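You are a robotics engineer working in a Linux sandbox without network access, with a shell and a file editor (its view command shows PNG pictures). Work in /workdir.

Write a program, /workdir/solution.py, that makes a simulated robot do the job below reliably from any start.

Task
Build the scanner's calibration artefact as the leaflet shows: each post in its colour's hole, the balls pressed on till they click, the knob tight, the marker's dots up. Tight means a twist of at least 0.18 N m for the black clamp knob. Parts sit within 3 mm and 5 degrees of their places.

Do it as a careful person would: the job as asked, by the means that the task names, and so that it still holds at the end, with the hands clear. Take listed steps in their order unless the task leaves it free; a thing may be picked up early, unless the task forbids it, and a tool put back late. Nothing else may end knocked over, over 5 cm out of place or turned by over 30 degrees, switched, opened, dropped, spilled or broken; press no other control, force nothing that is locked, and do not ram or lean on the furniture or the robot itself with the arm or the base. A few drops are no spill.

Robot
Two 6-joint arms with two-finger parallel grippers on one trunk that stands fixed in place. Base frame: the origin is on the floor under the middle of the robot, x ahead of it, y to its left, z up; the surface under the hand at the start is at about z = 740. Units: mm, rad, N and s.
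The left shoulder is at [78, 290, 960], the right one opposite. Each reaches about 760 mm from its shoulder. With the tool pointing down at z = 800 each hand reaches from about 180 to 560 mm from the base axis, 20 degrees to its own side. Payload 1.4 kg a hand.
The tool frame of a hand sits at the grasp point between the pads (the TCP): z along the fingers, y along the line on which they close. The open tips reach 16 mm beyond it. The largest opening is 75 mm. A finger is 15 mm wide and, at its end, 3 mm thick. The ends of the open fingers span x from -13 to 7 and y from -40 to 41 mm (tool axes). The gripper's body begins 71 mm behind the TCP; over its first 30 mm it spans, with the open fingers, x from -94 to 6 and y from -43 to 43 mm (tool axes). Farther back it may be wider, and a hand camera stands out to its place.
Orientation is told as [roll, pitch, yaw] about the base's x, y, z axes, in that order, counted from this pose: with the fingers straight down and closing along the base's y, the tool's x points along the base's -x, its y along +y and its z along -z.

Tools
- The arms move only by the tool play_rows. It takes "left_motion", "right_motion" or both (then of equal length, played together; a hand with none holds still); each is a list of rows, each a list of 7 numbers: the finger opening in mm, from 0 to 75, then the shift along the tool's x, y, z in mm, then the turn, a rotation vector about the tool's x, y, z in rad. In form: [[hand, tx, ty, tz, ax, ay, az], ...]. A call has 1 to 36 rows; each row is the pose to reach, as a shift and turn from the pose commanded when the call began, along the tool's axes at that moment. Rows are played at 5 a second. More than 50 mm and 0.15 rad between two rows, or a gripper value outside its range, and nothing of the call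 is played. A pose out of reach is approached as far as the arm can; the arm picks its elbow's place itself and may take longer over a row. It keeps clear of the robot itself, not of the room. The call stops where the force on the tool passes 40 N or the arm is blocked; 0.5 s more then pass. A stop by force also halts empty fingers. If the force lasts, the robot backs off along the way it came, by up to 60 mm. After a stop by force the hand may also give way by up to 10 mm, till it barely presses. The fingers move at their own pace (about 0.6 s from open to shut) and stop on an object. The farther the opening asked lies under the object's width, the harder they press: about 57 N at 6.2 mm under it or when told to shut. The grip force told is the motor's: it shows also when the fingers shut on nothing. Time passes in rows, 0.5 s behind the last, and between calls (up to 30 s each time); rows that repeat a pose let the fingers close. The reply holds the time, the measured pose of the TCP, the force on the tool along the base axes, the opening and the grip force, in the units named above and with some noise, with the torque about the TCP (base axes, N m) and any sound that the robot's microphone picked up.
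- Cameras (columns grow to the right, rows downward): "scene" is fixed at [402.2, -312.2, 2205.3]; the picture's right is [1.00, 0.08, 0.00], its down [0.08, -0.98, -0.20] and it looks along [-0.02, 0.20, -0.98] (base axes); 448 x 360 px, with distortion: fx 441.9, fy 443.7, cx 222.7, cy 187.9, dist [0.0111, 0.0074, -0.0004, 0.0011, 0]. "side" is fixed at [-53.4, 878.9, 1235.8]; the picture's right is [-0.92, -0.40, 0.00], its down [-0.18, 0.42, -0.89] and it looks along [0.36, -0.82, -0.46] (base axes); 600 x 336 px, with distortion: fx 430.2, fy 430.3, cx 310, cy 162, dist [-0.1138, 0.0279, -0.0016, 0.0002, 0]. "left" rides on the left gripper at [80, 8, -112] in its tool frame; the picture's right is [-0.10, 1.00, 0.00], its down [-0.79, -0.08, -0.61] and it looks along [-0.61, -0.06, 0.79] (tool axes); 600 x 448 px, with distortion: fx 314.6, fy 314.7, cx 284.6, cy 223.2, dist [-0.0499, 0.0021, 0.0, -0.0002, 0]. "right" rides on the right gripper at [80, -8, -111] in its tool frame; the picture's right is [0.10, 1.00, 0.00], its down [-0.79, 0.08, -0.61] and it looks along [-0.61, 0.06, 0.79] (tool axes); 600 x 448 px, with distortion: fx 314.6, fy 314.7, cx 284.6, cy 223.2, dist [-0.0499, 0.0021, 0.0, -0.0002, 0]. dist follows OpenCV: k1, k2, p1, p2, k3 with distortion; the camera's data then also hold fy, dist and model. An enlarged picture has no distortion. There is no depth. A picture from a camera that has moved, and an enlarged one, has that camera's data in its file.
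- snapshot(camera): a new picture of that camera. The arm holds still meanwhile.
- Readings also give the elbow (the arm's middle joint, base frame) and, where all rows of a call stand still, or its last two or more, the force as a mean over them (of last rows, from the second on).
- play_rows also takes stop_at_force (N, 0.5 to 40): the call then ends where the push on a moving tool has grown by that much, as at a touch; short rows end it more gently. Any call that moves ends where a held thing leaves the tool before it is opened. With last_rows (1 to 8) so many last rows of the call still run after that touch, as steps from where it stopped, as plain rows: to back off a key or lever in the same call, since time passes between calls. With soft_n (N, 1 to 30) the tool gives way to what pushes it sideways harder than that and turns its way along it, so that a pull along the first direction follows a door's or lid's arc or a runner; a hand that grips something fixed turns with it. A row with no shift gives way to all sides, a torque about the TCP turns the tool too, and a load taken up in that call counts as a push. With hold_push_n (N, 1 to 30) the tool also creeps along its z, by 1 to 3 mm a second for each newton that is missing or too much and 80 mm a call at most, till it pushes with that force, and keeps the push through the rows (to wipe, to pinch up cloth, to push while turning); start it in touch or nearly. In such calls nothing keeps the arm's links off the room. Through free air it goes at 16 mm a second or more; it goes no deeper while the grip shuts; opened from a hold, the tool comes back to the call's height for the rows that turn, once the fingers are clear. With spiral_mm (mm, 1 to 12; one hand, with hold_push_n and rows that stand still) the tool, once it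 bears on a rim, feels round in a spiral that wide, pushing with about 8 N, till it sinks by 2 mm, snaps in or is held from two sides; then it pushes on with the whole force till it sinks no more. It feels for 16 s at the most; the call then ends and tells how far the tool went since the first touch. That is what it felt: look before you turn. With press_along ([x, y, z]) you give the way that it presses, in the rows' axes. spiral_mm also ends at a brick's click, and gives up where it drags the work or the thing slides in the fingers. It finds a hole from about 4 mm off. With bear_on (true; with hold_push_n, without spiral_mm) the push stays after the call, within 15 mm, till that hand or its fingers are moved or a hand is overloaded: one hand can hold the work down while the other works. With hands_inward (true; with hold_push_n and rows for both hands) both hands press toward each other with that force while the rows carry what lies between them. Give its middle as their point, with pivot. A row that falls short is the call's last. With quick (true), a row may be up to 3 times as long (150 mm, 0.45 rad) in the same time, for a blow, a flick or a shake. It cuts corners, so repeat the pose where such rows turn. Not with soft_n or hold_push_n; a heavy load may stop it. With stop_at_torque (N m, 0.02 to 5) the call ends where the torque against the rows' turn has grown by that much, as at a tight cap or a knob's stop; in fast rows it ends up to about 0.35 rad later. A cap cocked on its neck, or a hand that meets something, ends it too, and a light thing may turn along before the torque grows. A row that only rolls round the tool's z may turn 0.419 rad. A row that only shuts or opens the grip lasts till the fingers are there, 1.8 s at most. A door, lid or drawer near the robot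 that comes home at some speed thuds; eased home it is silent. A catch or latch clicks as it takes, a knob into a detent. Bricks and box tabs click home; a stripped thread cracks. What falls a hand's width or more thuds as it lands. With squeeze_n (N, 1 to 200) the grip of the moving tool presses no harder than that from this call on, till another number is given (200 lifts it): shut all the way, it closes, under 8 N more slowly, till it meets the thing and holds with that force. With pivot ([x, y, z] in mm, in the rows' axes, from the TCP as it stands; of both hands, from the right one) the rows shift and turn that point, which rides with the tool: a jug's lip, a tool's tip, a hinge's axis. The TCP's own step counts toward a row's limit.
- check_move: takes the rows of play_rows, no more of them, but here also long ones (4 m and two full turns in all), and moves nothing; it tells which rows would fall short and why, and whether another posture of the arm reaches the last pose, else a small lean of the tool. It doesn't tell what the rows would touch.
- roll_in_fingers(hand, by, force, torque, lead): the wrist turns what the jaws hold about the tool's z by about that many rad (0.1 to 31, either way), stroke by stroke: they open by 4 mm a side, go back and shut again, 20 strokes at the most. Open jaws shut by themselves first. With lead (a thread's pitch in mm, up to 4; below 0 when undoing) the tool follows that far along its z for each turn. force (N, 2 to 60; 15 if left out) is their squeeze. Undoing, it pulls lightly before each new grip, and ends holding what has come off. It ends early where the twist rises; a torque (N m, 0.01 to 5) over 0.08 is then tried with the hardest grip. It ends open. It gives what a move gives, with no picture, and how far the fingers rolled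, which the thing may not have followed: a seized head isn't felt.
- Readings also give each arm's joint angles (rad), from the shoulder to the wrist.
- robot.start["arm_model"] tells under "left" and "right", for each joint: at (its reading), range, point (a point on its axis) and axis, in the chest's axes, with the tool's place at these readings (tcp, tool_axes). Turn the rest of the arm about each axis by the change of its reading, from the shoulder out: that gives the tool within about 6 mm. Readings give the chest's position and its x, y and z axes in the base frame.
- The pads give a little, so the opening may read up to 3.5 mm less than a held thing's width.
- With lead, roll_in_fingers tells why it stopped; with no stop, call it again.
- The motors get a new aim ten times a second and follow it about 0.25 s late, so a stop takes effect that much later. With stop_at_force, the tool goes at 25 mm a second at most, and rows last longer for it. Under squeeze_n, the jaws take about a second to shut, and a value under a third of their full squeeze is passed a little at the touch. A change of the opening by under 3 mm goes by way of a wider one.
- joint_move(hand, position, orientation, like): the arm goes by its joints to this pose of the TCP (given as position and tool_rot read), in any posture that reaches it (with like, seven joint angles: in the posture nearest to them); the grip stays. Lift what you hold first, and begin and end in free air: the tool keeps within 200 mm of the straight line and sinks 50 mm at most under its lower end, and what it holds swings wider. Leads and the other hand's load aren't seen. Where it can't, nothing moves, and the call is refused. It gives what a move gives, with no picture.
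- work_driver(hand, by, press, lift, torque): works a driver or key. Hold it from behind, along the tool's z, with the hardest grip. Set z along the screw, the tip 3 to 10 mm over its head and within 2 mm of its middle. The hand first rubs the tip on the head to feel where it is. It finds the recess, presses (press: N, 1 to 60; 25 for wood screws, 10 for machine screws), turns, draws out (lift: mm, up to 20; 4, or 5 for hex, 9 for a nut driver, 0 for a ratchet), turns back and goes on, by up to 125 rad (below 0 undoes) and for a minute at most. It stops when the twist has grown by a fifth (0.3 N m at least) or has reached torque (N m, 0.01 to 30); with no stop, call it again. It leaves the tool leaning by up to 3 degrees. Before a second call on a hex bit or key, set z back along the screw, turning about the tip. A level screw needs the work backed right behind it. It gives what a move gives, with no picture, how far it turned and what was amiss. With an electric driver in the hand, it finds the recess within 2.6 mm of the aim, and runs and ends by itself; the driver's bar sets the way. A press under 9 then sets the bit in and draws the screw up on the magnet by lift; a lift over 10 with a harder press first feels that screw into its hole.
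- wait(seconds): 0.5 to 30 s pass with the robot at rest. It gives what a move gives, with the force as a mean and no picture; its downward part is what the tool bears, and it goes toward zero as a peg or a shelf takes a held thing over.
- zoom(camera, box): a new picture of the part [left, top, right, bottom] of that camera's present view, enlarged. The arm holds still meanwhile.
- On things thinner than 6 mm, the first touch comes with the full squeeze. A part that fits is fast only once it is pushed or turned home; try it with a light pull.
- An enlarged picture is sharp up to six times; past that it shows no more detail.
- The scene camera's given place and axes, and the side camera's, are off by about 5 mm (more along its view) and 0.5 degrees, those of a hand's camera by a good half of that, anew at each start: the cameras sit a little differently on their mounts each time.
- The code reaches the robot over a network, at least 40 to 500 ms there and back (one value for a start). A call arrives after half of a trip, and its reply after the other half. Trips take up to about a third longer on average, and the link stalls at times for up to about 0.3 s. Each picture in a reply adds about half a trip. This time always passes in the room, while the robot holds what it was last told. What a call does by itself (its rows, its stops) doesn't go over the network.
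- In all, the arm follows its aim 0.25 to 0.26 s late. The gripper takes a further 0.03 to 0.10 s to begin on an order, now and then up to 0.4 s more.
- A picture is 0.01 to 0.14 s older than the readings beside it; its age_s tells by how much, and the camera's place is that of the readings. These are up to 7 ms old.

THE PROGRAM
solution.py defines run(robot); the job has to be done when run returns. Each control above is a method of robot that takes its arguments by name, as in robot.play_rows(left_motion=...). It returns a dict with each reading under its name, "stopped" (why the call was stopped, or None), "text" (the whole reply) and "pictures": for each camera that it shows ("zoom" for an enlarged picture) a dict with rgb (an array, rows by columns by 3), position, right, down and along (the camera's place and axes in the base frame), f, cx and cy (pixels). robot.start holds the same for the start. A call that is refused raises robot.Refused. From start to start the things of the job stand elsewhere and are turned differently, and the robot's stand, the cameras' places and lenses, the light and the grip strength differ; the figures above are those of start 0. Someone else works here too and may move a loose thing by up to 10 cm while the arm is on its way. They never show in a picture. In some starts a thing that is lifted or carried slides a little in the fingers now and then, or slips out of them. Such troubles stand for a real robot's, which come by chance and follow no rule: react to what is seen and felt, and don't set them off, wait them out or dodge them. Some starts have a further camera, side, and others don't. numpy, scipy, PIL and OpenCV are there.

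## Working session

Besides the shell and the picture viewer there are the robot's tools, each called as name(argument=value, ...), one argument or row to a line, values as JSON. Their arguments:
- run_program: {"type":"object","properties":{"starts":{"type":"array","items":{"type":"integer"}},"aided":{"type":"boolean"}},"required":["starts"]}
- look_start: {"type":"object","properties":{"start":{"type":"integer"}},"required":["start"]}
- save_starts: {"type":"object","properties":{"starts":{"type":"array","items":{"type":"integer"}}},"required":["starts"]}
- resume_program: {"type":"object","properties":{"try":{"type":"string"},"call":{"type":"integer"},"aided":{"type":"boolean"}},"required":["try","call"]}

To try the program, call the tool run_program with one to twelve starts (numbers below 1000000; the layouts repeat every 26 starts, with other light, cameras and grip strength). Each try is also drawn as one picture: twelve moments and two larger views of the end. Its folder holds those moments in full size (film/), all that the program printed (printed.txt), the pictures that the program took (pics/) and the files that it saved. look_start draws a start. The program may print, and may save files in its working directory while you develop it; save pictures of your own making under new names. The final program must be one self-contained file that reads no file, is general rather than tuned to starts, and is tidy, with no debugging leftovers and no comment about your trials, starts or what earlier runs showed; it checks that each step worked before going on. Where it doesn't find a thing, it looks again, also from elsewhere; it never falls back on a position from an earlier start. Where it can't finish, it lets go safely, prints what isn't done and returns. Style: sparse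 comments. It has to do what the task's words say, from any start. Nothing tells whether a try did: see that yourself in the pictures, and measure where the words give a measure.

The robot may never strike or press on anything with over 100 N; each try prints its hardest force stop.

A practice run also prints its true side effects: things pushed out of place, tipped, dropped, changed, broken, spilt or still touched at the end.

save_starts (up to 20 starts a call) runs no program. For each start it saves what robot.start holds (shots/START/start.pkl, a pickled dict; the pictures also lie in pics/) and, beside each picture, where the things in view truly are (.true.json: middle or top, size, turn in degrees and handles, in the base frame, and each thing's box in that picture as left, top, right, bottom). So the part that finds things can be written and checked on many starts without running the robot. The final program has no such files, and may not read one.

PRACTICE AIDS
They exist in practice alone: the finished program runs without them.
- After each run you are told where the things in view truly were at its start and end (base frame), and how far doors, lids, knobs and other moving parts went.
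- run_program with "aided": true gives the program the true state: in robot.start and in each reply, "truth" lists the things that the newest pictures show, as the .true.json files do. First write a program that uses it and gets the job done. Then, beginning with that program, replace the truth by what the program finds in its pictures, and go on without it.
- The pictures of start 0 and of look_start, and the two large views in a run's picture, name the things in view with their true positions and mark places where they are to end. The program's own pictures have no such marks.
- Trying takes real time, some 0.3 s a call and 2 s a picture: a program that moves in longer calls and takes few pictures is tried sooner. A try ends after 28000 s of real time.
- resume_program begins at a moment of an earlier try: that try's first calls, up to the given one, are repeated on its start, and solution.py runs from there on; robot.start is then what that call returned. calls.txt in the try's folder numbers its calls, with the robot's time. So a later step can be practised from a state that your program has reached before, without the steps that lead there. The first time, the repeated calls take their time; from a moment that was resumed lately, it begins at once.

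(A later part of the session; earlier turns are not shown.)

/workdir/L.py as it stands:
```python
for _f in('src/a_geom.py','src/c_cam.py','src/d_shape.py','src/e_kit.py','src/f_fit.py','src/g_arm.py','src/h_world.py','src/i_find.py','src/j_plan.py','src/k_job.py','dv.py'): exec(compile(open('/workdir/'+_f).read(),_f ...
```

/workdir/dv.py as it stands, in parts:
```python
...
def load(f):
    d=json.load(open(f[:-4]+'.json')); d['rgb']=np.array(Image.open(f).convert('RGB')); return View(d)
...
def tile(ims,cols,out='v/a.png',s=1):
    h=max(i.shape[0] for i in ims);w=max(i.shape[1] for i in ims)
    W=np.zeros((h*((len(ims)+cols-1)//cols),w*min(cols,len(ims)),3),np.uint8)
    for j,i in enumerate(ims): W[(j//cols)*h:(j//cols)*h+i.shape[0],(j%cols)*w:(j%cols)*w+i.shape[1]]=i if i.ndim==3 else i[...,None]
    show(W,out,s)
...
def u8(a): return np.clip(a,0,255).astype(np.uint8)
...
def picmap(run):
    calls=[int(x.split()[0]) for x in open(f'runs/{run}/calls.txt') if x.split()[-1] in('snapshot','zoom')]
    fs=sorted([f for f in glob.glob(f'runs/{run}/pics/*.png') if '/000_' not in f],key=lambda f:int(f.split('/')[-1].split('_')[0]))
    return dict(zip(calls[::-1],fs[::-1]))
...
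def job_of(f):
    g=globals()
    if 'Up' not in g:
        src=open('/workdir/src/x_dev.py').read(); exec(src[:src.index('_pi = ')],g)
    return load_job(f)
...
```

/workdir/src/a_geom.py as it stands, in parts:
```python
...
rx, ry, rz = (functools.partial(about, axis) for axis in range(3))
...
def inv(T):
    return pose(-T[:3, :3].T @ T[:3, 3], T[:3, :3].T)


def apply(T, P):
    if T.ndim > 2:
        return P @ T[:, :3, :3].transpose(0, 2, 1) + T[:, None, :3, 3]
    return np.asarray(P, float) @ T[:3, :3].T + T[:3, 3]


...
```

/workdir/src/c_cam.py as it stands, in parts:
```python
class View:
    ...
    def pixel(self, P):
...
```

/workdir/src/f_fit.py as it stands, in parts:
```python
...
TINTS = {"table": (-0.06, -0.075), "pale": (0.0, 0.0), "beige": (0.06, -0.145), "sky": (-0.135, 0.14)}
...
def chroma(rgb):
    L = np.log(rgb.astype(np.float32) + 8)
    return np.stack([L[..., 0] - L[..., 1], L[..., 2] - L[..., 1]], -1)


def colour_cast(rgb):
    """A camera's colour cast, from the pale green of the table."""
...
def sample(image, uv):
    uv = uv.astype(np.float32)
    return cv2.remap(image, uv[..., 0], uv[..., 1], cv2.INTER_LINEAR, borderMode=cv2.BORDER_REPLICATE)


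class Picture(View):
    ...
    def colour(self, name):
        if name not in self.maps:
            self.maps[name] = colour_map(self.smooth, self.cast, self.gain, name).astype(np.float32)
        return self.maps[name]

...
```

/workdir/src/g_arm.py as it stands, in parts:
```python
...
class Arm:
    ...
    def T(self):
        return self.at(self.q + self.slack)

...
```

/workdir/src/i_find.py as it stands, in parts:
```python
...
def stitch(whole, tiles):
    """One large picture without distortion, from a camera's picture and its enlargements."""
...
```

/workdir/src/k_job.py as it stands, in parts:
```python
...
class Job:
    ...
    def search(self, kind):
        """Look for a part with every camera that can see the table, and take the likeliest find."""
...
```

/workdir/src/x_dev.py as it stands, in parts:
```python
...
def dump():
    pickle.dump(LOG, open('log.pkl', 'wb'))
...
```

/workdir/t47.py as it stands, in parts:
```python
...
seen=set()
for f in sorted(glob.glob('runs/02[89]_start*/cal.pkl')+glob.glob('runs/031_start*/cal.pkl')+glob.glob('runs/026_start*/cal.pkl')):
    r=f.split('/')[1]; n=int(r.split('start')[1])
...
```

```bash
cd /workdir; grep -h "found marker" runs/03[12]*/notes.txt | head -50; ls runs/032_start61 runs/032_start65; head -20 runs/032_start61/calls.txt; cat src/e_kit.py
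```

```text
[14] found marker [(0.51, [287.0, -375.0, 755.0], 1), (0.17, [290.0, -361.0, 766.0], 0)]
[18] found marker [(0.54, [356.0, -397.0, 759.0], 1), (0.23, [352.0, -385.0, 769.0], 0)]
[14] found marker [(0.54, [340.0, 44.0, 751.0], 1), (0.21, [136.0, 454.0, 751.0], -1)]
[12] found marker [(0.48, [425.0, -503.0, 751.0], 1), (0.25, [152.0, 569.0, 751.0], -1)]
[9] found marker [(0.48, [318.0, -244.0, 759.0], 1), (0.17, [310.0, -233.0, 771.0], 0)]
[91] found marker [(0.48, [318.0, -244.0, 759.0], 1), (0.14, [311.0, -235.0, 771.0], 0)]
[11] found marker [(0.51, [355.0, -406.0, 757.0], 1), (0.18, [349.0, -396.0, 769.0], 0)]
[12] found marker [(0.53, [301.0, -378.0, 758.0], 1), (0.18, [307.0, -367.0, 769.0], 0)]
[69] found marker [(0.52, [301.0, -378.0, 758.0], 1), (0.18, [307.0, -367.0, 769.0], 0)]
[15] found marker [(0.63, [277.0, -120.0, 751.0], 1), (0.18, [284.0, -110.0, 762.0], 0)]
[12] found marker [(0.49, [379.0, -264.0, 758.0], 1), (0.15, [394.0, -261.0, 769.0], 0)]
[15] found marker [(0.38, [564.0, -381.0, 764.0], 1), (0.14, [567.0, -362.0, 770.0], 0)]
[14] found marker [(0.68, [332.0, -220.0, 759.0], 1), (0.18, [200.0, 195.0, 762.0], 0)]
[89] found marker [(0.67, [332.0, -220.0, 759.0], 1), (0.18, [200.0, 194.0, 762.0], 0)]
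[275] found marker [(0.68, [332.0, -220.0, 759.0], 1), (0.18, [182.0, 230.0, 751.0], -1)]
[298] found marker [(0.68, [332.0, -220.0, 759.0], 1), (0.24, [179.0, 287.0, 762.0], 0)]
[355] found marker [(0.67, [332.0, -220.0, 759.0], 1), (0.18, [204.0, 180.0, 751.0], -1)]
[408] found marker [(0.67, [332.0, -220.0, 759.0], 1), (0.24, [179.0, 287.0, 762.0], 0)]
[13] found marker [(0.51, [220.0, -98.0, 751.0], 1), (0.23, [214.0, -86.0, 762.0], 0)]
[87] found marker [(0.53, [220.0, -98.0, 751.0], 1), (0.23, [214.0, -86.0, 762.0], 0)]
[262] found marker [(0.54, [220.0, -98.0, 751.0], 1), (0.23, [214.0, -86.0, 762.0], 0)]
[18] found marker [(0.5, [237.0, -143.0, 751.0], 1), (0.17, [239.0, -127.0, 762.0], 0)]
[261] found marker [(0.5, [237.0, -143.0, 751.0], 1), (0.17, [239.0, -127.0, 762.0], 0)]
[320] found marker [(0.51, [237.0, -143.0, 751.0], 1), (0.17, [239.0, -127.0, 762.0], 0)]
[372] found marker [(0.51, [237.0, -143.0, 751.0], 1), (0.17, [239.0, -127.0, 762.0], 0)]
[426] found marker [(0.5, [237.0, -143.0, 751.0], 1), (0.18, [239.0, -127.0, 762.0], 0)]
[477] found marker [(0.49, [237.0, -143.0, 751.0], 1), (0.17, [239.0, -127.0, 762.0], 0)]
[11] found marker [(0.43, [347.0, -463.0, 751.0], 1), (0.17, [143.0, -372.0, 751.0], -1)]
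[77] found marker [(0.43, [347.0, -463.0, 751.0], 1), (0.16, [143.0, -373.0, 751.0], -1)]
[150] found marker [(0.44, [347.0, -463.0, 751.0], 1), (0.16, [162.0, -323.0, 751.0], -1)]
[13] found marker [(0.54, [269.0, -367.0, 751.0], 1), (0.14, [286.0, -358.0, 762.0], 0)]
[209] found marker [(0.54, [269.0, -367.0, 751.0], 1), (0.15, [271.0, -349.0, 762.0], 0)]
[253] found marker [(0.55, [269.0, -367.0, 751.0], 1), (0.15, [282.0, -358.0, 762.0], 0)]
[304] found marker [(0.54, [269.0, -367.0, 751.0], 1), (0.16, [263.0, 134.0, 781.0], -1)]
[347] found marker [(0.54, [269.0, -367.0, 751.0], 1), (0.2, [282.0, -358.0, 762.0], 0)]
[399] found marker [(0.54, [269.0, -367.0, 751.0], 1), (0.15, [286.0, -358.0, 762.0], 0)]
[15] found marker [(0.66, [503.0, -224.0, 756.0], -1), (0.16, [523.0, -232.0, 762.0], 0)]
[218] found marker [(0.66, [503.0, -224.0, 756.0], -1), (0.17, [719.0, -130.0, 762.0], 0)]
[17] found marker [(0.21, [547.0, -438.0, 751.0], 1), (0.21, [589.0, -52.0, 773.0], -1)]
[78] found marker [(0.21, [589.0, -52.0, 773.0], -1), (0.21, [547.0, -438.0, 751.0], 1)]
[113] found marker [(0.21, [547.0, -438.0, 751.0], 1), (0.15, [344.0, 239.0, 760.0], -1)]
[285] found marker [(0.27, [152.0, -155.0, 762.0], 0), (0.21, [547.0, -438.0, 751.0], 1)]
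[376] found marker [(0.27, [152.0, -155.0, 762.0], 0), (0.21, [547.0, -438.0, 751.0], 1)]
[436] found marker [(0.27, [152.0, -153.0, 762.0], 0), (0.21, [547.0, -438.0, 751.0], 1)]
[495] found marker [(0.27, [152.0, -152.0, 762.0], 0), (0.21, [547.0, -438.0, 751.0], 1)]
[559] found marker [(0.27, [152.0, -154.0, 762.0], 0), (0.21, [547.0, -438.0, 751.0], 1)]
[14] found marker [(0.21, [279.0, -44.0, 751.0], 1), (0.21, [552.0, -47.0, 775.0], -1)]
[151] found marker [(0.21, [279.0, -44.0, 751.0], 1), (0.2, [763.0, -116.0, 762.0], 0)]
[254] found marker [(0.21, [279.0, -44.0, 751.0], 1), (0.2, [763.0, -116.0, 762.0], 0)]
[505] found marker [(0.21, [279.0, -44.0, 751.0], 1), (0.2, [763.0, -116.0, 762.0], 0)]
runs/032_start61:
cal.pkl
calls.txt
done0.pkl
done1.pkl
done2.pkl
film
film.png
log.pkl
notes.txt
pics
printed.txt
solution.py
trouble258.pkl
trouble267.pkl
trouble357.pkl
trouble418.pkl
trouble477.pkl
trouble541.pkl
trouble58.pkl
trouble95.pkl

runs/032_start65:
cal.pkl
calls.txt
done0.pkl
done1.pkl
done2.pkl
done3.pkl
film
film.png
log.pkl
notes.txt
pics
printed.txt
solution.py
trouble135.pkl
trouble239.pkl
trouble556.pkl
trouble565.pkl
1 3.0 s play_rows
2 8.0 s play_rows
3 11.0 s play_rows
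4 15.5 s play_rows
5 15.7 s snapshot
6 16.0 s zoom
7 16.3 s zoom
8 16.6 s zoom
9 16.9 s zoom
10 17.2 s zoom
11 17.5 s zoom
12 17.9 s zoom
13 18.1 s zoom
14 18.5 s zoom
15 18.8 s zoom
16 19.1 s zoom
17 19.4 s zoom
18 50.4 s joint_move
19 56.8 s play_rows
20 62.2 s play_rows


# The kit, in mm. A part's origin is the middle of its underside, the base's the middle of its top.

TABLE_Z, PLATE, TRAY = 740.0, 22.0, 8.0
HOLES = (("red", (-57.0, 0.0)), ("red", (-12.0, -52.0)), ("yellow", (-22.0, 52.0)),
         ("yellow", (-92.0, -52.0)), ("blue", (-92.0, 52.0)))
STUD, PIN, FRAME = (50.0, 40.0), (74.0, 40.0), (62.0, -40.0)
STUD_TOP, PIN_TOP, KNOB_RISE = 48.0, 35.0, 5.5
BLOCKS = {"grey": (88.0, 54.0), "orange": (72.0, 44.0), "green": (56.0, 34.0)}
POSTS = {"red": 52.0, "yellow": 74.0, "blue": 96.0}
THICK, SPIGOT, TIP = 12.0, 13.0, 9.0
BALL_R, BALL_Z, COLLAR = 16.0, 20.0, 8.0


def base_shape(ring=13.5, hole=6.1, outer=28.1, inner=23.0, high=7.0):
    solids = [box((-120, -80, -20), (120, 80, 0), "dark")]
    for colour, at in HOLES:
        solids += [disc(ring, 0.1, colour, at), disc(hole, 0.15, "dark", at)]
    x, y = FRAME
    for k in range(4):
        R = rz(k * np.pi / 2)
        corners = [R @ [u, v * u, z] + [x, y, 0] for z in (0, high) for u in (inner, outer) for v in (-1, 1)]
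        solids.append(Hull(corners, None, [(6, 7)]))
    solids += [Rod(2.8, 0, STUD_TOP, None, STUD, ""), Rod(2.9, 0, PIN_TOP, None, PIN, "")]
    return Shape(solids)


def block_shape(colour):
    a, b = np.divide(BLOCKS[colour], 2)
    tint = "pale" if colour == "grey" else colour
    return Shape([box((-a, -b, 0), (a, b, THICK), tint)] +
                 [disc(3.5, THICK + 0.05, None, (x, 0)) for x in (-12, 12)], THICK / 2)


def post_shape(colour):
    top = POSTS[colour]
    return Shape([Rod(8.0, SPIGOT, top - TIP, colour), Rod(6.0, 0, SPIGOT, edges="s"),
                  Rod(3.5, top - TIP, top - 1, edges="s")], top / 2)


def tray_shape(colour, sockets, pins):
    return Shape([box((-140, -120, 0), (140, 120, TRAY), colour)] +
                 [Rod(11.5, TRAY, TRAY + 12, None, at, "t") for at in sockets] +
                 [Rod(3.5, TRAY, TRAY + 9, None, at, "") for at in pins], TRAY)


def leaflet_shape():
    corners = [ry(np.pi / 6) @ p for p in itertools.product((0, 3), (-210, 210), (0, 297))]
    return Shape([Hull(corners, "pale", [(0, 2), (0, 1), (2, 3), (1, 3)])])


SHAPES = {
    "base": base_shape(),
    "leaflet": leaflet_shape(),
    "beige tray": tray_shape("beige", [(85, 75), (85, 0), (85, -75), (10, 75), (10, 0)], [(10, -75)]),
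    "blue tray": tray_shape("sky", [], [(95, 75), (95, 0), (95, -75), (25, 75), (25, 0)]),
    "marker": Shape([box((-22, -22, 0), (22, 22, 22), "pale")] +
                    [disc(4.0, 22.05, None, (12.9 * x, 12.9 * y)) for x in (-1, 0, 1) for y in (-1, 0, 1)], 11),
    "knob": Shape([Rod(12.92, 12.8, 24, "dark", edges="bs"), Rod(12.42, 24, 25, "dark", edges="t"),
                   Rod(7.0, 2, 12.8, "dark", edges="s"), Rod(8.8, 0, 2, "dark", edges="bs")], 14),
    "ball": Shape([Globe(BALL_R, BALL_Z * UP, "pale"), Rod(COLLAR, 0, 7, edges="bs")], BALL_Z),
    **{colour + " block": block_shape(colour) for colour in BLOCKS},
    **{colour + " post": post_shape(colour) for colour in POSTS},
}


PARTS = ["grey block", "orange block", "green block", "knob", "marker", "red post", "red post",
         "yellow post", "yellow post", "blue post"] + ["ball"] * 5
LYING, OVER = ry(np.pi / 2), ry(np.pi)
RESTS = {"block": [np.eye(3)], "marker": [np.eye(3), LYING, OVER], "knob": [np.eye(3), LYING, OVER],
         "post": [np.eye(3), LYING], "ball": [np.eye(3), ry(np.radians(66))]}


def family(kind):
    return kind.split()[-1]


def is_round(kind):
    return family(kind) in ("post", "ball", "knob")


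FINGER = ((16, -7, 1.7), (4, -17.5, 4.1), (-10, -26.6, 6.3), (-28, -38, 13.55), (-43, -49, 19.9))


def finger_piece(width, side, levels, lines):
    return Hull([(x, side * (width / 2 + 0.25 + y), z) for z, front, thick in levels
                 for x in (front, 6) for y in (0, thick)], "dark", lines)


def finger_shape(width):
    return Shape([finger_piece(width, side, pair, [(0, 4), (3, 7)])
                  for side in (-1, 1) for pair in zip(FINGER, FINGER[1:])])


@functools.lru_cache(None)
def hand_shape(width):
    """The fingers and the gripper's body, in the tool's axes."""
    pieces = [(FINGER[0], FINGER[1], FINGER[2]), (FINGER[2], (-43, -52, 20)), ((-41, -70, 21), (-52, -94, 27), (-71, -94, 27))]
    lines = [(0, 4), (1, 5), (2, 6), (3, 7)]
    return Shape([finger_piece(width, side, levels, lines) for side in (-1, 1) for levels in pieces] +
                 [box((-94, -45, -92), (6, 45, -66), "dark")])


def nominal_mount(hand):
    return pose((80, 8 * SIDE[hand], -111.6), rz(np.radians(90 + 5.6 * SIDE[hand])) @ rx(np.radians(-37.78)))
```

```bash
cd /workdir; cat src/f_fit.py; cat t50.py
```

```text
# Pictures: colours, and fitting a shape's edges to them.

HUES = {"red": -8.0, "orange": -53.0, "yellow": -76.0, "green": -143.0, "blue": 128.0}
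TINTS = {"table": (-0.06, -0.075), "pale": (0.0, 0.0), "beige": (0.06, -0.145), "sky": (-0.135, 0.14)}


def ramp(x, low, high):
    return np.clip((x - low) / (high - low), 0, 1)


def chroma(rgb):
    L = np.log(rgb.astype(np.float32) + 8)
    return np.stack([L[..., 0] - L[..., 1], L[..., 2] - L[..., 1]], -1)


def colour_cast(rgb):
    """A camera's colour cast, from the pale green of the table."""
    px = rgb.reshape(-1, 3)
    c = chroma(px[(px.min(1) > 70) & (px.max(1) < 245)])
    c = c[(c.sum(1) < -0.07) & (c[:, 0] < 0.06)]
    counts, a, b = np.histogram2d(*c.T, bins=60, range=[[-0.4, 0.2], [-0.45, 0.15]])
    i, j = np.unravel_index(ndimage.gaussian_filter(counts, 1.2).argmax(), counts.shape)
    return np.array([a[i], b[j]]) + 0.005 - TINTS["table"]


def colour_map(rgb, cast, gain, name):
    """How much each pixel looks like the named colour, from 0 to 1."""
    c = chroma(rgb) - cast.astype(np.float32)
    strength, level = np.hypot(c[..., 0], c[..., 1]), gain * rgb.mean(-1)
    if name == "dark":
        return ramp(level, 135, 85) * ramp(strength, 0.5, 0.3)
    if name in TINTS:
        off = np.hypot(c[..., 0] - TINTS[name][0], c[..., 1] - TINTS[name][1])
        glare = ramp(rgb.min(-1), 232, 246) * (name == "pale")
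        return np.maximum(ramp(level, 55, 95) * ramp(off, 0.09, 0.035), glare)
    off = np.abs(wrap(np.degrees(np.arctan2(c[..., 1], c[..., 0])) - HUES[name], 360.0))
    strength = strength + 0.15 * ramp(level, 105, 85) * (name == "blue")
    return ramp(strength, 0.22, 0.6) * ramp(off, 32, 14) * ramp(rgb.max(-1), 15, 35)


def sample(image, uv):
    uv = uv.astype(np.float32)
    return cv2.remap(image, uv[..., 0], uv[..., 1], cv2.INTER_LINEAR, borderMode=cv2.BORDER_REPLICATE)


class Picture(View):
    def __init__(self, data, cast):
        super().__init__(data)
        self.cast, self.gain, self.maps = cast, data.get("gain", 1.0), {}
        self.smooth = cv2.GaussianBlur(self.rgb.astype(np.float32), (0, 0), 0.8)
        self.vivid = self.smooth + 3 * cv2.GaussianBlur(self.smooth - self.smooth.mean(-1, keepdims=True), (0, 0), 0.8)

    def colour(self, name):
        if name not in self.maps:
            self.maps[name] = colour_map(self.smooth, self.cast, self.gain, name).astype(np.float32)
        return self.maps[name]

    def cue(self, name):
        """A map that rises toward the named colour; a white thing in shade is still less green than the table."""
        if name != "pale":
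            return self.colour(name)
        if "warm" not in self.maps:
            warmth = np.clip(chroma(self.smooth)[..., 0] - self.cast[0], -0.1, 0.03) / 0.07
            self.maps["warm"] = np.float32(0.5 * self.colour(name) + warmth)
        return self.maps["warm"]

    def grain(self):
        """Edge direction at each pixel, as a vector at twice its angle, at most 1 long."""
        if "grain" not in self.maps:
            gx, gy = (cv2.Sobel(self.vivid, -1, i, 1 - i) / 8 for i in (1, 0))
            v = np.dstack([(gx * gx - gy * gy).mean(-1), 2 * (gx * gy).mean(-1)])
            floor = (1.5 + 0.015 * self.smooth.mean(-1)) ** 2
            self.maps["grain"] = v / (np.linalg.norm(v, axis=-1) + floor)[..., None]
        return self.maps["grain"]


class Trace:
    """The edges of a shape at pose T (camera axes) as a picture should show them."""

    def __init__(self, picture, shape, T, others, pixels=5.0):
        self.picture = picture
        self.scale = picture.f[0] / max(norm(apply(T, shape.middle)), 60.0)
        P, along, across, sides = shape.edges(inv(T)[:3, 3], max(pixels / self.scale, shape.reach / 40))
        Q = apply(T, P)
        keep = picture.inside(picture.pixel(Q), 4) & (Q[:, 2] > 30)
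        for other, S in others:
            back = inv(S)
            for s in (-1.2, 1.2):
                keep &= other.first_hit(back[:3, 3], apply(back @ T, P + s * across))[0] > 0.99
        self.P, self.sides = P[keep], [side[keep] for side in sides]
        self.uv = picture.pixel(Q[keep])
        tangent = unit(picture.pixel(apply(T, self.P + 0.1 * along[keep])) - self.uv)
        normal = tangent[:, ::-1] * [1, -1]
        sign = ((picture.pixel(apply(T, self.P + 0.1 * across[keep])) - self.uv) * normal).sum(1)
        self.normal = normal * np.sign(sign)[:, None]
        self.outer = self.sides[0] != self.sides[1]

    def colour_terms(self):
        for name in set(self.sides[0]) | set(self.sides[1]):
            sign = (self.sides[1] == name) * 1.0 - (self.sides[0] == name)
            if name and sign.any():
                yield name, sign

    def shifts(self, reach):
        """Score of each shift of the whole trace in the picture, and those shifts."""
        stride = max(1.0, reach / 20)
        axis = np.arange(-reach, reach + 0.1, stride)
        grid = np.stack(np.meshgrid(axis, axis), -1).reshape(-1, 2)
        blur = max(stride, 0.7 * self.scale, 1.0)
        pick = slice(None, None, 1 + len(self.uv) // 160)
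        uv, n = self.uv[pick, None] + grid, self.normal[pick]
        double = np.c_[n[:, 0] ** 2 - n[:, 1] ** 2, 2 * n[:, 0] * n[:, 1]]
        score = (sample(cv2.GaussianBlur(self.picture.grain(), (0, 0), blur), uv) * double[:, None]).sum((0, 2))
        for name, sign in self.colour_terms():
            image = cv2.GaussianBlur(self.picture.cue(name), (0, 0), blur * 0.7)
            d = 1.5 * blur * n[:, None]
            score += 0.7 * sign[pick] @ (sample(image, uv + d) - sample(image, uv - d))
        return score / len(n), grid

    def peaks(self, reach, count=4):
        """Offsets and strengths of the best edges found across each point."""
        t = np.arange(-int(reach) - 4, int(reach) + 5.0)
        uv = self.uv[:, None] + t[:, None] * self.normal[:, None]
        line = sample(self.picture.vivid, uv)
        slope = np.sqrt((((line[:, 2:] - line[:, :-2]) / 2) ** 2).mean(-1))[:, 2:-2]
        hint = np.zeros(slope.shape)
        for name, sign in self.colour_terms():
            m = sample(self.picture.cue(name), uv)
            hint += np.maximum(sign[:, None] * (m[:, 6:] - m[:, :-6]), -1.0 * (name != "pale"))
        floor = 1.0 + 0.012 * line.mean(-1)[:, 3:-3]
        strength = slope / (slope + floor) * np.where(self.outer[:, None], 0.55 + 0.45 * np.clip(hint * 1.5, -1, 1), 0.7)
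        a, b, c = slope[:, :-2], slope[:, 1:-1], slope[:, 2:]
        strength = np.where((b > a) & (b >= c), strength[:, 1:-1], 0)
        offset = t[4:-4] + 0.5 * (a - c) / np.minimum(a - 2 * b + c, -1e-6)
        best = np.argsort(-strength, 1)[:, :count]
        return np.take_along_axis(offset, best, 1).clip(-reach - 1, reach + 1), np.take_along_axis(strength, best, 1)


class Fit:
    """The pose of a shape in a camera's axes, drawn from a guess to the edges in its pictures.

    sigma is the guess's doubt (shift and turn, along the shape's axes, about its middle); others hide it.
    """

    def __init__(self, pictures, shape, guess, sigma, others=(), search=0.0):
        self.pictures, self.shape, self.others = pictures, shape, others
        self.middle = pose(shape.middle)
        self.guess, self.T = guess, guess
        self.prior = np.diag(np.asarray(sigma, float) ** -2) if np.ndim(sigma) == 1 else np.linalg.inv(sigma)
        self.support, self.count, self.info = 0.0, 0, self.prior
        if search:
            self.shift(search)
        for reach in (3.0, 1.5, 0.6, 0.0):
            self.settle(reach)

    @property
    def weight(self):
        """How much of the outline is found, beyond what any picture would show by chance."""
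        return (self.support - 0.15) * self.count ** 0.5

    def shift(self, search):
        trace = Trace(self.pictures[0], self.shape, self.T, self.others)
        if len(trace.P) > 8:
            reach = search * trace.scale
            score, grid = trace.shifts(reach)
            d = grid[np.argmax(score - 0.03 * (grid ** 2).sum(1) / reach ** 2)]
            mid = trace.uv.mean(0)
            self.T = pose(R=swing(trace.picture.ray(mid), trace.picture.ray(mid + d))) @ self.T

    def moved(self, x):
        return self.T @ self.middle @ twist(x) @ inv(self.middle)

    def settle(self, reach):
        rows = []
        for picture in self.pictures:
            trace = Trace(picture, self.shape, self.T, self.others)
            if len(trace.P) > 3:
                slopes = [((picture.pixel(apply(self.moved(x), trace.P)) - trace.uv) * trace.normal).sum(1) / x.sum()
                          for x in np.diag([0.01] * 3 + [1e-4] * 3)]
                pixels = max(reach * trace.scale, 2.5)
                rows.append((np.array(slopes).T, *trace.peaks(pixels), np.full(len(trace.P), pixels)))
        if not rows:
            self.support, self.count = 0.0, 0
            return
        J, offset, strength, pixels = (np.concatenate(r) for r in zip(*rows))
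        away = gap(self.guess @ self.middle, self.T @ self.middle)
        x, each = np.zeros(6), np.arange(len(J))
        for share in (0.8, 0.6, 0.45, 0.35, 0.3, 0.3):
            spread = share * pixels
            weight = strength * np.exp(-0.5 * ((offset - (J @ x)[:, None]) / spread[:, None]) ** 2)
            best = weight.argmax(1)
            w = weight[each, best] ** 2 / spread ** 2 * 0.5
            self.info = J.T @ (J * w[:, None]) + self.prior
            x = np.linalg.solve(self.info, J.T @ (w * offset[each, best]) - self.prior @ away)
        self.T = self.moved(x)
        self.support, self.count = float(weight[each, best].mean()), len(J)
import cProfile,pstats,sys
sys.argv=['x']+sys.argv[1:]
cProfile.run(open('t49.py').read(),'/tmp/prof'); pstats.Stats('/tmp/prof').sort_stats('tottime').print_stats(12)
```

```bash
cd /workdir; cat > t51.py <<'E'
exec(open('L.py').read())
def overview_of(run, upto):
    calls=[x.split() for x in open(f'runs/{run}/calls.txt')]
    kinds={int(c[0]):c[-1] for c in calls}
    k=upto
    while kinds[k]!='snapshot': k-=1
    pm=picmap(run)
    whole=load(pm[k]); tiles=[load(pm[j]) for j in range(k+1,upto+1)]
    return Picture(stitch(whole,tiles),colour_cast(whole.rgb))
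def crop(p,P,r=45,s=3):
    u,v=p.pixel(apply(inv(p.T),P)).astype(int); im=u8(p.rgb*p.gain)
    im=np.pad(im,((r,r),(r,r),(0,0)))[v:v+2*r,u:u+2*r]
    return cv2.resize(im,None,fx=s,fy=s,interpolation=cv2.INTER_CUBIC)
if __name__=='__main__':
    ims=[]
    for run,n,P in (('032_start61',17,[547,-438,762]),('032_start65',14,[279,-44,762])):
        p=overview_of(run,n); print(p.rgb.shape,p.cast,p.gain,p.f)
        ims.append(crop(p,P,60,3)); 
        u,v=p.pixel(apply(inv(p.T),P)).astype(int)
        c=chroma(p.smooth)-p.cast
        print('centre',p.smooth[v-3:v+3,u+4:u+8].mean((0,1)),c[v-3:v+3,u+4:u+8].mean((0,1)),'table',p.smooth[v-50,u-50],c[v-53:v-47,u-53:u-47].mean((0,1)))
        m=p.colour('pale')[v-60:v+60,u-60:u+60]; ims.append(cv2.resize(u8(255*np.dstack([m]*3)),None,fx=3,fy=3))
    tile(ims,4)
E
python3 t51.py
```

```text
(987, 1324, 3) [ 0.03 -0.07] 0.8725232 [1112.7 1112.7]
centre [180.73 181.32 178.02] [-0.02  0.04] table [177.9  195.74 204.76] [-0.12  0.11]
(976, 1255, 3) [ 0.07 -0.08] 1.0010325 [1398.1 1398.1]
centre [214.14 211.84 204.82] [-0.05  0.05] table [19.54 17.89 14.8 ] [-0.01 -0.04]
```

View /workdir/v/a.png

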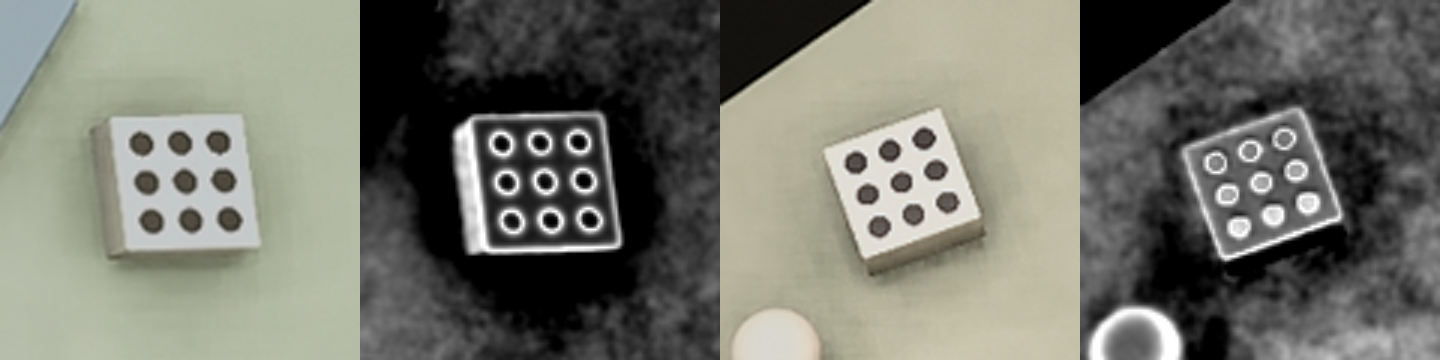

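```bash
cd /workdir; cat > t52.py <<'E'
exec(open('t51.py').read().split("if __name__")[0])
import re
runs=sorted(d.split('/')[1] for d in glob.glob('runs/0[23][912]_start*') if os.path.exists(d+'/cal.pkl'))
os.makedirs('sv2',exist_ok=True)
for run in runs:
    try:
        n=int(re.search(r'\[(\d+)\] found marker',open(f'runs/{run}/notes.txt').read()).group(1))
        p=overview_of(run,n); job=job_of(run+'/cal')
    except Exception as e:
        print(run,repr(e)); continue
    things=job.fixed+[job.base]+job.loose
    pickle.dump(dict(rgb=p.rgb.astype(np.float16),gain=p.gain,f=p.f[0],cx=p.c[0] if hasattr(p,'c') else p.centre[0],cy=p.c[1] if hasattr(p,'c') else p.centre[1],position=p.T[:3,3],right=p.T[:3,0],down=p.T[:3,1],along=p.T[:3,2],cast=p.cast,things=[(t.kind,t.T) for t in things]),open(f'sv2/{run}.pkl','wb'))
    c=chroma(p.smooth)
    def at(kind,pts):
        t=[t for t in things if t.kind==kind]
        if not t: return np.full(3,np.nan)
        uv=p.pixel(apply(inv(p.T)@t[0].T,np.array(pts,float)))
        return np.r_[np.median(sample(c,uv[None])[0],0),np.median(sample(p.smooth,uv[None])[0])/100]
    g=[(x,y,22) for x in(-6.5,6.5) for y in(-6.5,6.5)]
    leaf=[ry(np.pi/6)@[0,y,z] for y in range(-190,190,20) for z in range(20,280,20)]
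    print(run[4:],'tab',p.cast+TINTS['table'],'mark',at('marker',g),'leaf',at('leaflet',leaf),'ball',at('ball',[(x,y,34) for x in(-5,0,5) for y in(-5,0,5)]),'grey',at('grey block',[(x,y,12) for x in(-30,0,30) for y in(-15,15)]),'beige',at('beige tray',[(x,y,8) for x in range(-130,130,20) for y in range(-110,110,20)])[:2],'sky',at('blue tray',[(x,y,8) for x in range(-130,130,20) for y in range(-110,110,20)])[:2],flush=True)
E
cat src/c_cam.py; time python3 t52.py
```

```text
class View:
    """A picture with its lens; points are given in the camera's own axes."""

    def __init__(self, data):
        self.rgb = np.ascontiguousarray(data["rgb"])
        self.f = np.array([data["f"], data.get("fy", data["f"])], float)
        self.c = np.array([data["cx"], data["cy"]], float)
        self.dist = np.array(data.get("dist", np.zeros(5)), float)
        self.T = pose(data["position"], Rotation.from_matrix(
            np.array([data["right"], data["down"], data["along"]]).T).as_matrix())
        self.size = np.array(self.rgb.shape[1::-1])

    def pixel(self, P):
        P = np.asarray(P, float)
        n = np.clip(P[..., :2] / np.maximum(P[..., 2:], 1e-3), -2.0, 2.0)
        if self.dist.any():
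            k1, k2, p1, p2, k3 = self.dist
            x, y = n[..., 0], n[..., 1]
            r = x * x + y * y
            g = 1 + r * (k1 + r * (k2 + r * k3))
            n = np.stack([x * g + 2 * p1 * x * y + p2 * (r + 2 * x * x),
                          y * g + p1 * (r + 2 * y * y) + 2 * p2 * x * y], -1)
        return n * self.f + self.c

    def ray(self, uv):
        uv = np.asarray(uv, float)
        d = np.concatenate([(uv - self.c) / self.f, np.ones(uv.shape[:-1] + (1,))], -1)
        if self.dist.any():
            for _ in range(6):
                d[..., :2] += (uv - self.pixel(d)) / self.f
        return d

    def inside(self, uv, edge=0.0):
        return ((uv >= edge) & (uv <= self.size - 1 - edge)).all(-1)
start28 tab [-0.08 -0.06] mark [-0.02  0.    2.52] leaf [ 0.   -0.02  1.88] ball [-0.01 -0.    2.49] grey [-0.03  0.03  1.67] beige [ 0.04 -0.13] sky [-0.17  0.17]
start29 tab [-0.01 -0.1 ] mark [ 0.05 -0.05  2.53] leaf [ 0.07 -0.08  1.73] ball [ 0.06 -0.05  2.47] grey [ 0.04 -0.03  1.6 ] beige [ 0.11 -0.18] sky [-0.1   0.11]
start30 tab [-0.06 -0.09] mark [-0.01 -0.01  2.62] leaf [ 0.02 -0.06  1.57] ball [ 0.   -0.03  2.4 ] grey [-0.   -0.01  1.47] beige [ 0.05 -0.16] sky [-0.14  0.12]
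start31 tab [-0.01 -0.11] mark [-0.   -0.    2.53] leaf [ 0.06 -0.08  2.01] ball [ 0.02 -0.04  2.61] grey [ 0.04 -0.04  1.8 ] beige [ 0.1  -0.19] sky [-0.09  0.09]
start32 tab [-0.02 -0.11] mark [ 0.03 -0.02  1.35] leaf [ 0.04 -0.06  1.74] ball [ 0.03 -0.04  2.2 ] grey [ 0.03 -0.03  1.53] beige [ 0.07 -0.17] sky [-0.09  0.09]
start33 tab [-0.   -0.16] mark [ 0.06 -0.09  2.56] leaf [ 0.08 -0.12  1.84] ball [ 0.06 -0.08  2.64] grey [ 0.06 -0.07  1.7 ] beige [ 0.11 -0.23] sky [-0.07  0.06]
start34 tab [-0.04 -0.1 ] mark [ 0.   -0.    2.59] leaf [ 0.03 -0.07  1.83] ball [ 0.   -0.02  2.43] grey [ 0.01 -0.02  1.77] beige [ 0.06 -0.17] sky [-0.11  0.11]
start35 tab [-0.01 -0.18] mark [ 0.05 -0.12  2.18] leaf [ 0.08 -0.14  1.57] ball [ 0.05 -0.11  2.23] grey [ 0.05 -0.1   1.52] beige [ 0.11 -0.25] sky [-0.09  0.05]
start39 tab [-0.03 -0.1 ] mark [-0.01  0.01  2.48] leaf [ 0.04 -0.07  1.72] ball [ 0.02 -0.04  2.29] grey [ 0.03 -0.03  1.3 ] beige [ 0.07 -0.18] sky [-0.11  0.11]
start40 tab [-0.01 -0.16] mark [ 0.03 -0.05  2.56] leaf [ 0.07 -0.12  1.48] ball [ 0.06 -0.09  2.2 ] grey [ 0.05 -0.07  1.53] beige [ 0.11 -0.23] sky [-0.09  0.06]
start44 tab [-0.09 -0.08] mark [-0.02 -0.01  2.02] leaf [-0.   -0.04  1.61] ball [-0.02 -0.01  1.91] grey [-0.04  0.    1.37] beige [ 0.03 -0.15] sky [-0.17  0.13]
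start45 tab [-0.02 -0.09] mark [-0.   -0.    2.81] leaf [ 0.04 -0.04  2.24] ball [ 0.   -0.    2.72] grey [ 0.04 -0.01  1.77] beige [ 0.07 -0.16] sky [-0.09  0.12]
start37 tab [-0.01 -0.09] mark [ 0.03 -0.01  2.36] leaf [ 0.06 -0.06  2.07] ball [ 0.03 -0.01  2.21] grey [ 0.04 -0.02  1.81] beige [ 0.07 -0.12] sky [-0.08  0.08]
start38 tab [-0.03 -0.11] mark [ 0.03 -0.04  2.35] leaf [ 0.05 -0.06  1.54] ball [ 0.03 -0.04  2.18] grey [ 0.03 -0.03  1.48] beige [ 0.07 -0.18] sky [-0.1  0.1]
start42 tab [-0.03 -0.1 ] mark [ 0.04 -0.04  2.49] leaf [ 0.06 -0.07  1.69] ball [ 0.04 -0.04  2.46] grey [ 0.03 -0.01  1.59] beige [ 0.09 -0.17] sky [-0.12  0.12]
start43 tab [-0.02 -0.11] mark [ 0.04 -0.06  2.37] leaf [ 0.06 -0.08  1.77] ball [ 0.05 -0.06  2.33] grey [ 0.03 -0.03  1.51] beige [ 0.09 -0.19] sky [-0.1  0.1]
start52 tab [-0.03 -0.08] mark [-0.   -0.    2.75] leaf [ 0.05 -0.04  2.24] ball [ 0.02 -0.02  2.67] grey [0.02 0.01 1.78] beige [ 0.08 -0.15] sky [-0.11  0.14]
start53 tab [-0.   -0.09] mark [ 0.06 -0.04  2.61] leaf [ 0.09 -0.07  1.87] ball [ 0.06 -0.05  2.53] grey [ 0.06 -0.01  1.61] beige [ 0.12 -0.17] sky [-0.08  0.12]
start54 tab [ 0.01 -0.12] mark [ 0.03 -0.05  2.64] leaf [ 0.07 -0.08  1.93] ball [ 0.04 -0.05  2.58] grey [ 0.07 -0.05  1.77] beige [ 0.1  -0.18] sky [-0.06  0.08]
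start58 tab [-0.07 -0.04] mark [0.   0.01 2.26] leaf [ 0.02 -0.01  1.53] ball [0.01 0.   2.15] grey [-0.02  0.05  1.43] beige [ 0.05 -0.11] sky [-0.16  0.18]
start62 tab [-0.02 -0.11] mark [ 0.03 -0.04  2.48] leaf [ 0.06 -0.08  1.85] ball [ 0.04 -0.05  2.33] grey [ 0.04 -0.03  1.52] beige [ 0.09 -0.18] sky [-0.1  0.1]
start71 tab [ 0.01 -0.12] mark [ 0.07 -0.07  2.15] leaf [ 0.1  -0.09  1.45] ball [ 0.08 -0.07  2.15] grey [ 0.08 -0.04  1.5 ] beige [ 0.14 -0.19] sky [-0.07  0.11]
start41 tab [-0.07 -0.09] mark [ 0.01 -0.02  2.23] leaf [ 0.02 -0.04  1.54] ball [ 0.01 -0.03  2.17] grey [-0.02  0.    1.24] beige [ 0.05 -0.16] sky [-0.16  0.16]
032_start55 FileNotFoundError(2, 'No such file or directory')
032_start56 FileNotFoundError(2, 'No such file or directory')
start57 tab [-0.   -0.16] mark [ 0.06 -0.1   2.34] leaf [ 0.08 -0.13  1.17] ball [ 0.06 -0.1   2.31] grey [ 0.05 -0.08  1.56] beige [ 0.11 -0.24] sky [-0.09  0.06]
start59 tab [-0.05 -0.1 ] mark [ 0.02 -0.05  2.51] leaf [ 0.03 -0.07  1.84] ball [ 0.02 -0.05  2.49] grey [ 0.   -0.03  1.75] beige [ 0.06 -0.18] sky [-0.13  0.1 ]
start60 tab [-0.05 -0.11] mark [ 0.  -0.   2.6] leaf [ 0.   -0.06  2.25] ball [0.   0.   2.46] grey [ 0.   -0.04  2.12] beige [ 0.   -0.16] sky [-0.12  0.08]
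start61 tab [-0.03 -0.15] mark [nan nan nan] leaf [ 0.03 -0.1   2.1 ] ball [nan nan nan] grey [ 0.   -0.06  1.82] beige [ 0.05 -0.2 ] sky [-0.08  0.04]
start65 tab [ 0.01 -0.16] mark [nan nan nan] leaf [ 0.07 -0.09  1.75] ball [ 0.01 -0.05  2.22] grey [ 0.07 -0.07  1.52] beige [ 0.11 -0.18] sky [-0.05  0.04]
start66 tab [-0.02 -0.1 ] mark [ 0.04 -0.04  2.53] leaf [ 0.07 -0.08  1.46] ball [ 0.05 -0.05  2.36] grey [ 0.04 -0.02  1.44] beige [ 0.1  -0.18] sky [-0.1   0.12]
start67 tab [-0.03 -0.1 ] mark [ 0.03 -0.05  2.27] leaf [ 0.06 -0.07  1.5 ] ball [ 0.04 -0.05  2.26] grey [ 0.03 -0.03  1.43] beige [ 0.09 -0.18] sky [-0.12  0.12]
start70 tab [-0.22  0.02] mark [-0.17  0.07  2.64] leaf [-0.14  0.04  1.68] ball [-0.16  0.07  2.54] grey [-0.16  0.09  1.79] beige [-0.11 -0.06] sky [-0.31  0.23]
start85 tab [-0.07 -0.09] mark [-0.   -0.03  2.42] leaf [ 0.01 -0.05  1.68] ball [ 0.   -0.03  2.4 ] grey [-0.02 -0.01  1.59] beige [ 0.05 -0.16] sky [-0.16  0.13]
real	1m8.766s
user	1m8.318s
sys	0m4.024s
```

```bash
cd /workdir; grep "found ball" runs/032_start61/notes.txt | head -2;  grep "found ball" runs/032_start65/notes.txt | head -1; grep -h "found" runs/032_start61/notes.txt | head -10; cat > t53.py <<'E'
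exec(open('t51.py').read().split("if __name__")[0])
pm=picmap('032_start61'); ims=[load(pm[k]).rgb for k in range(5,18)]
for i in ims: print(i.shape,np.median(i),(i.min(-1)>250).mean().round(3),np.percentile(i.reshape(-1,3),99.8,axis=0))
tile(ims,5,s=0.6)
E
python3 t53.py
```

```text
[17] found ball [(0.26, [369.0, -227.0, 767.0], 1), (0.26, [567.0, -233.0, 768.0], 1), (0.2, [314.0, -472.0, 760.0], 1), (0.2, [664.0, -365.0, 760.0], 1), (0.2, [496.0, -108.0, 760.0], 1), (0.13, [297.0, 27.0, 760.0], 1)]
[78] found ball [(0.26, [368.0, -227.0, 768.0], 1), (0.26, [568.0, -233.0, 766.0], 1), (0.2, [314.0, -472.0, 760.0], 1), (0.2, [664.0, -365.0, 760.0], 1), (0.19, [496.0, -108.0, 760.0], 1), (0.14, [300.0, 26.0, 760.0], 1)]
[14] found ball [(0.51, [538.0, -379.0, 772.0], 1), (0.44, [450.0, -404.0, 770.0], 1), (0.34, [608.0, -178.0, 760.0], 1), (0.33, [301.0, -116.0, 760.0], 1), (0.29, [423.0, -134.0, 760.0], 1), (0.09, [592.0, 427.0, 760.0], 1)]
[17] found grey block [(0.45, [350.0, 232.0, 755.0], 1), (0.21, [354.0, 256.0, 755.0], 1)]
[17] found orange block [(0.67, [471.0, 545.0, 746.0], 1), (0.22, [488.0, 541.0, 746.0], 1)]
[17] found green block [(0.68, [373.0, -92.0, 746.0], 1), (0.18, [391.0, -107.0, 746.0], 1)]
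[17] found knob [(0.61, [299.0, 30.0, 754.0], 1), (0.21, [232.0, 322.0, 753.0], 0)]
[17] found marker [(0.21, [547.0, -438.0, 751.0], 1), (0.21, [589.0, -52.0, 773.0], -1)]
[17] found red post [(0.57, [480.0, 240.0, 774.0], 1), (0.55, [445.0, 223.0, 774.0], 1), (0.28, [482.0, 244.0, 756.0], 0)]
[17] found yellow post [(0.66, [551.0, 259.0, 784.0], 1), (0.63, [556.0, 410.0, 784.0], 1), (0.45, [563.0, 421.0, 755.0], 0)]
[17] found blue post [(0.55, [553.0, 335.0, 795.0], 1), (0.31, [561.0, 346.0, 755.0], 0)]
[17] found ball [(0.26, [369.0, -227.0, 767.0], 1), (0.26, [567.0, -233.0, 768.0], 1), (0.2, [314.0, -472.0, 760.0], 1), (0.2, [664.0, -365.0, 760.0], 1), (0.2, [496.0, -108.0, 760.0], 1), (0.13, [297.0, 27.0, 760.0], 1)]
[78] found grey block [(0.44, [352.0, 232.0, 755.0], 1), (0.22, [357.0, 255.0, 755.0], 1)]
(360, 448, 3) 183.0 0.001 [255. 255. 244.]
(358, 448, 3) 187.0 0.0 [247.   240.23 220.  ]
(358, 448, 3) 83.0 0.0 [252. 247. 214.]
(358, 448, 3) 86.0 0.0 [191. 189. 181.]
(358, 448, 3) 187.0 0.0 [255.   251.23 233.  ]
(358, 448, 3) 219.0 0.002 [255. 255. 255.]
(358, 448, 3) 99.0 0.0 [250. 255. 239.]
(358, 448, 3) 171.0 0.0 [255. 254. 236.]
(358, 448, 3) 224.0 0.004 [254. 255. 255.]
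(358, 448, 3) 202.0 0.001 [251. 255. 255.]
(358, 448, 3) 202.0 0.0 [255. 255. 241.]
(358, 448, 3) 226.0 0.004 [252. 255. 255.]
(358, 448, 3) 223.0 0.002 [251. 255. 255.]
```

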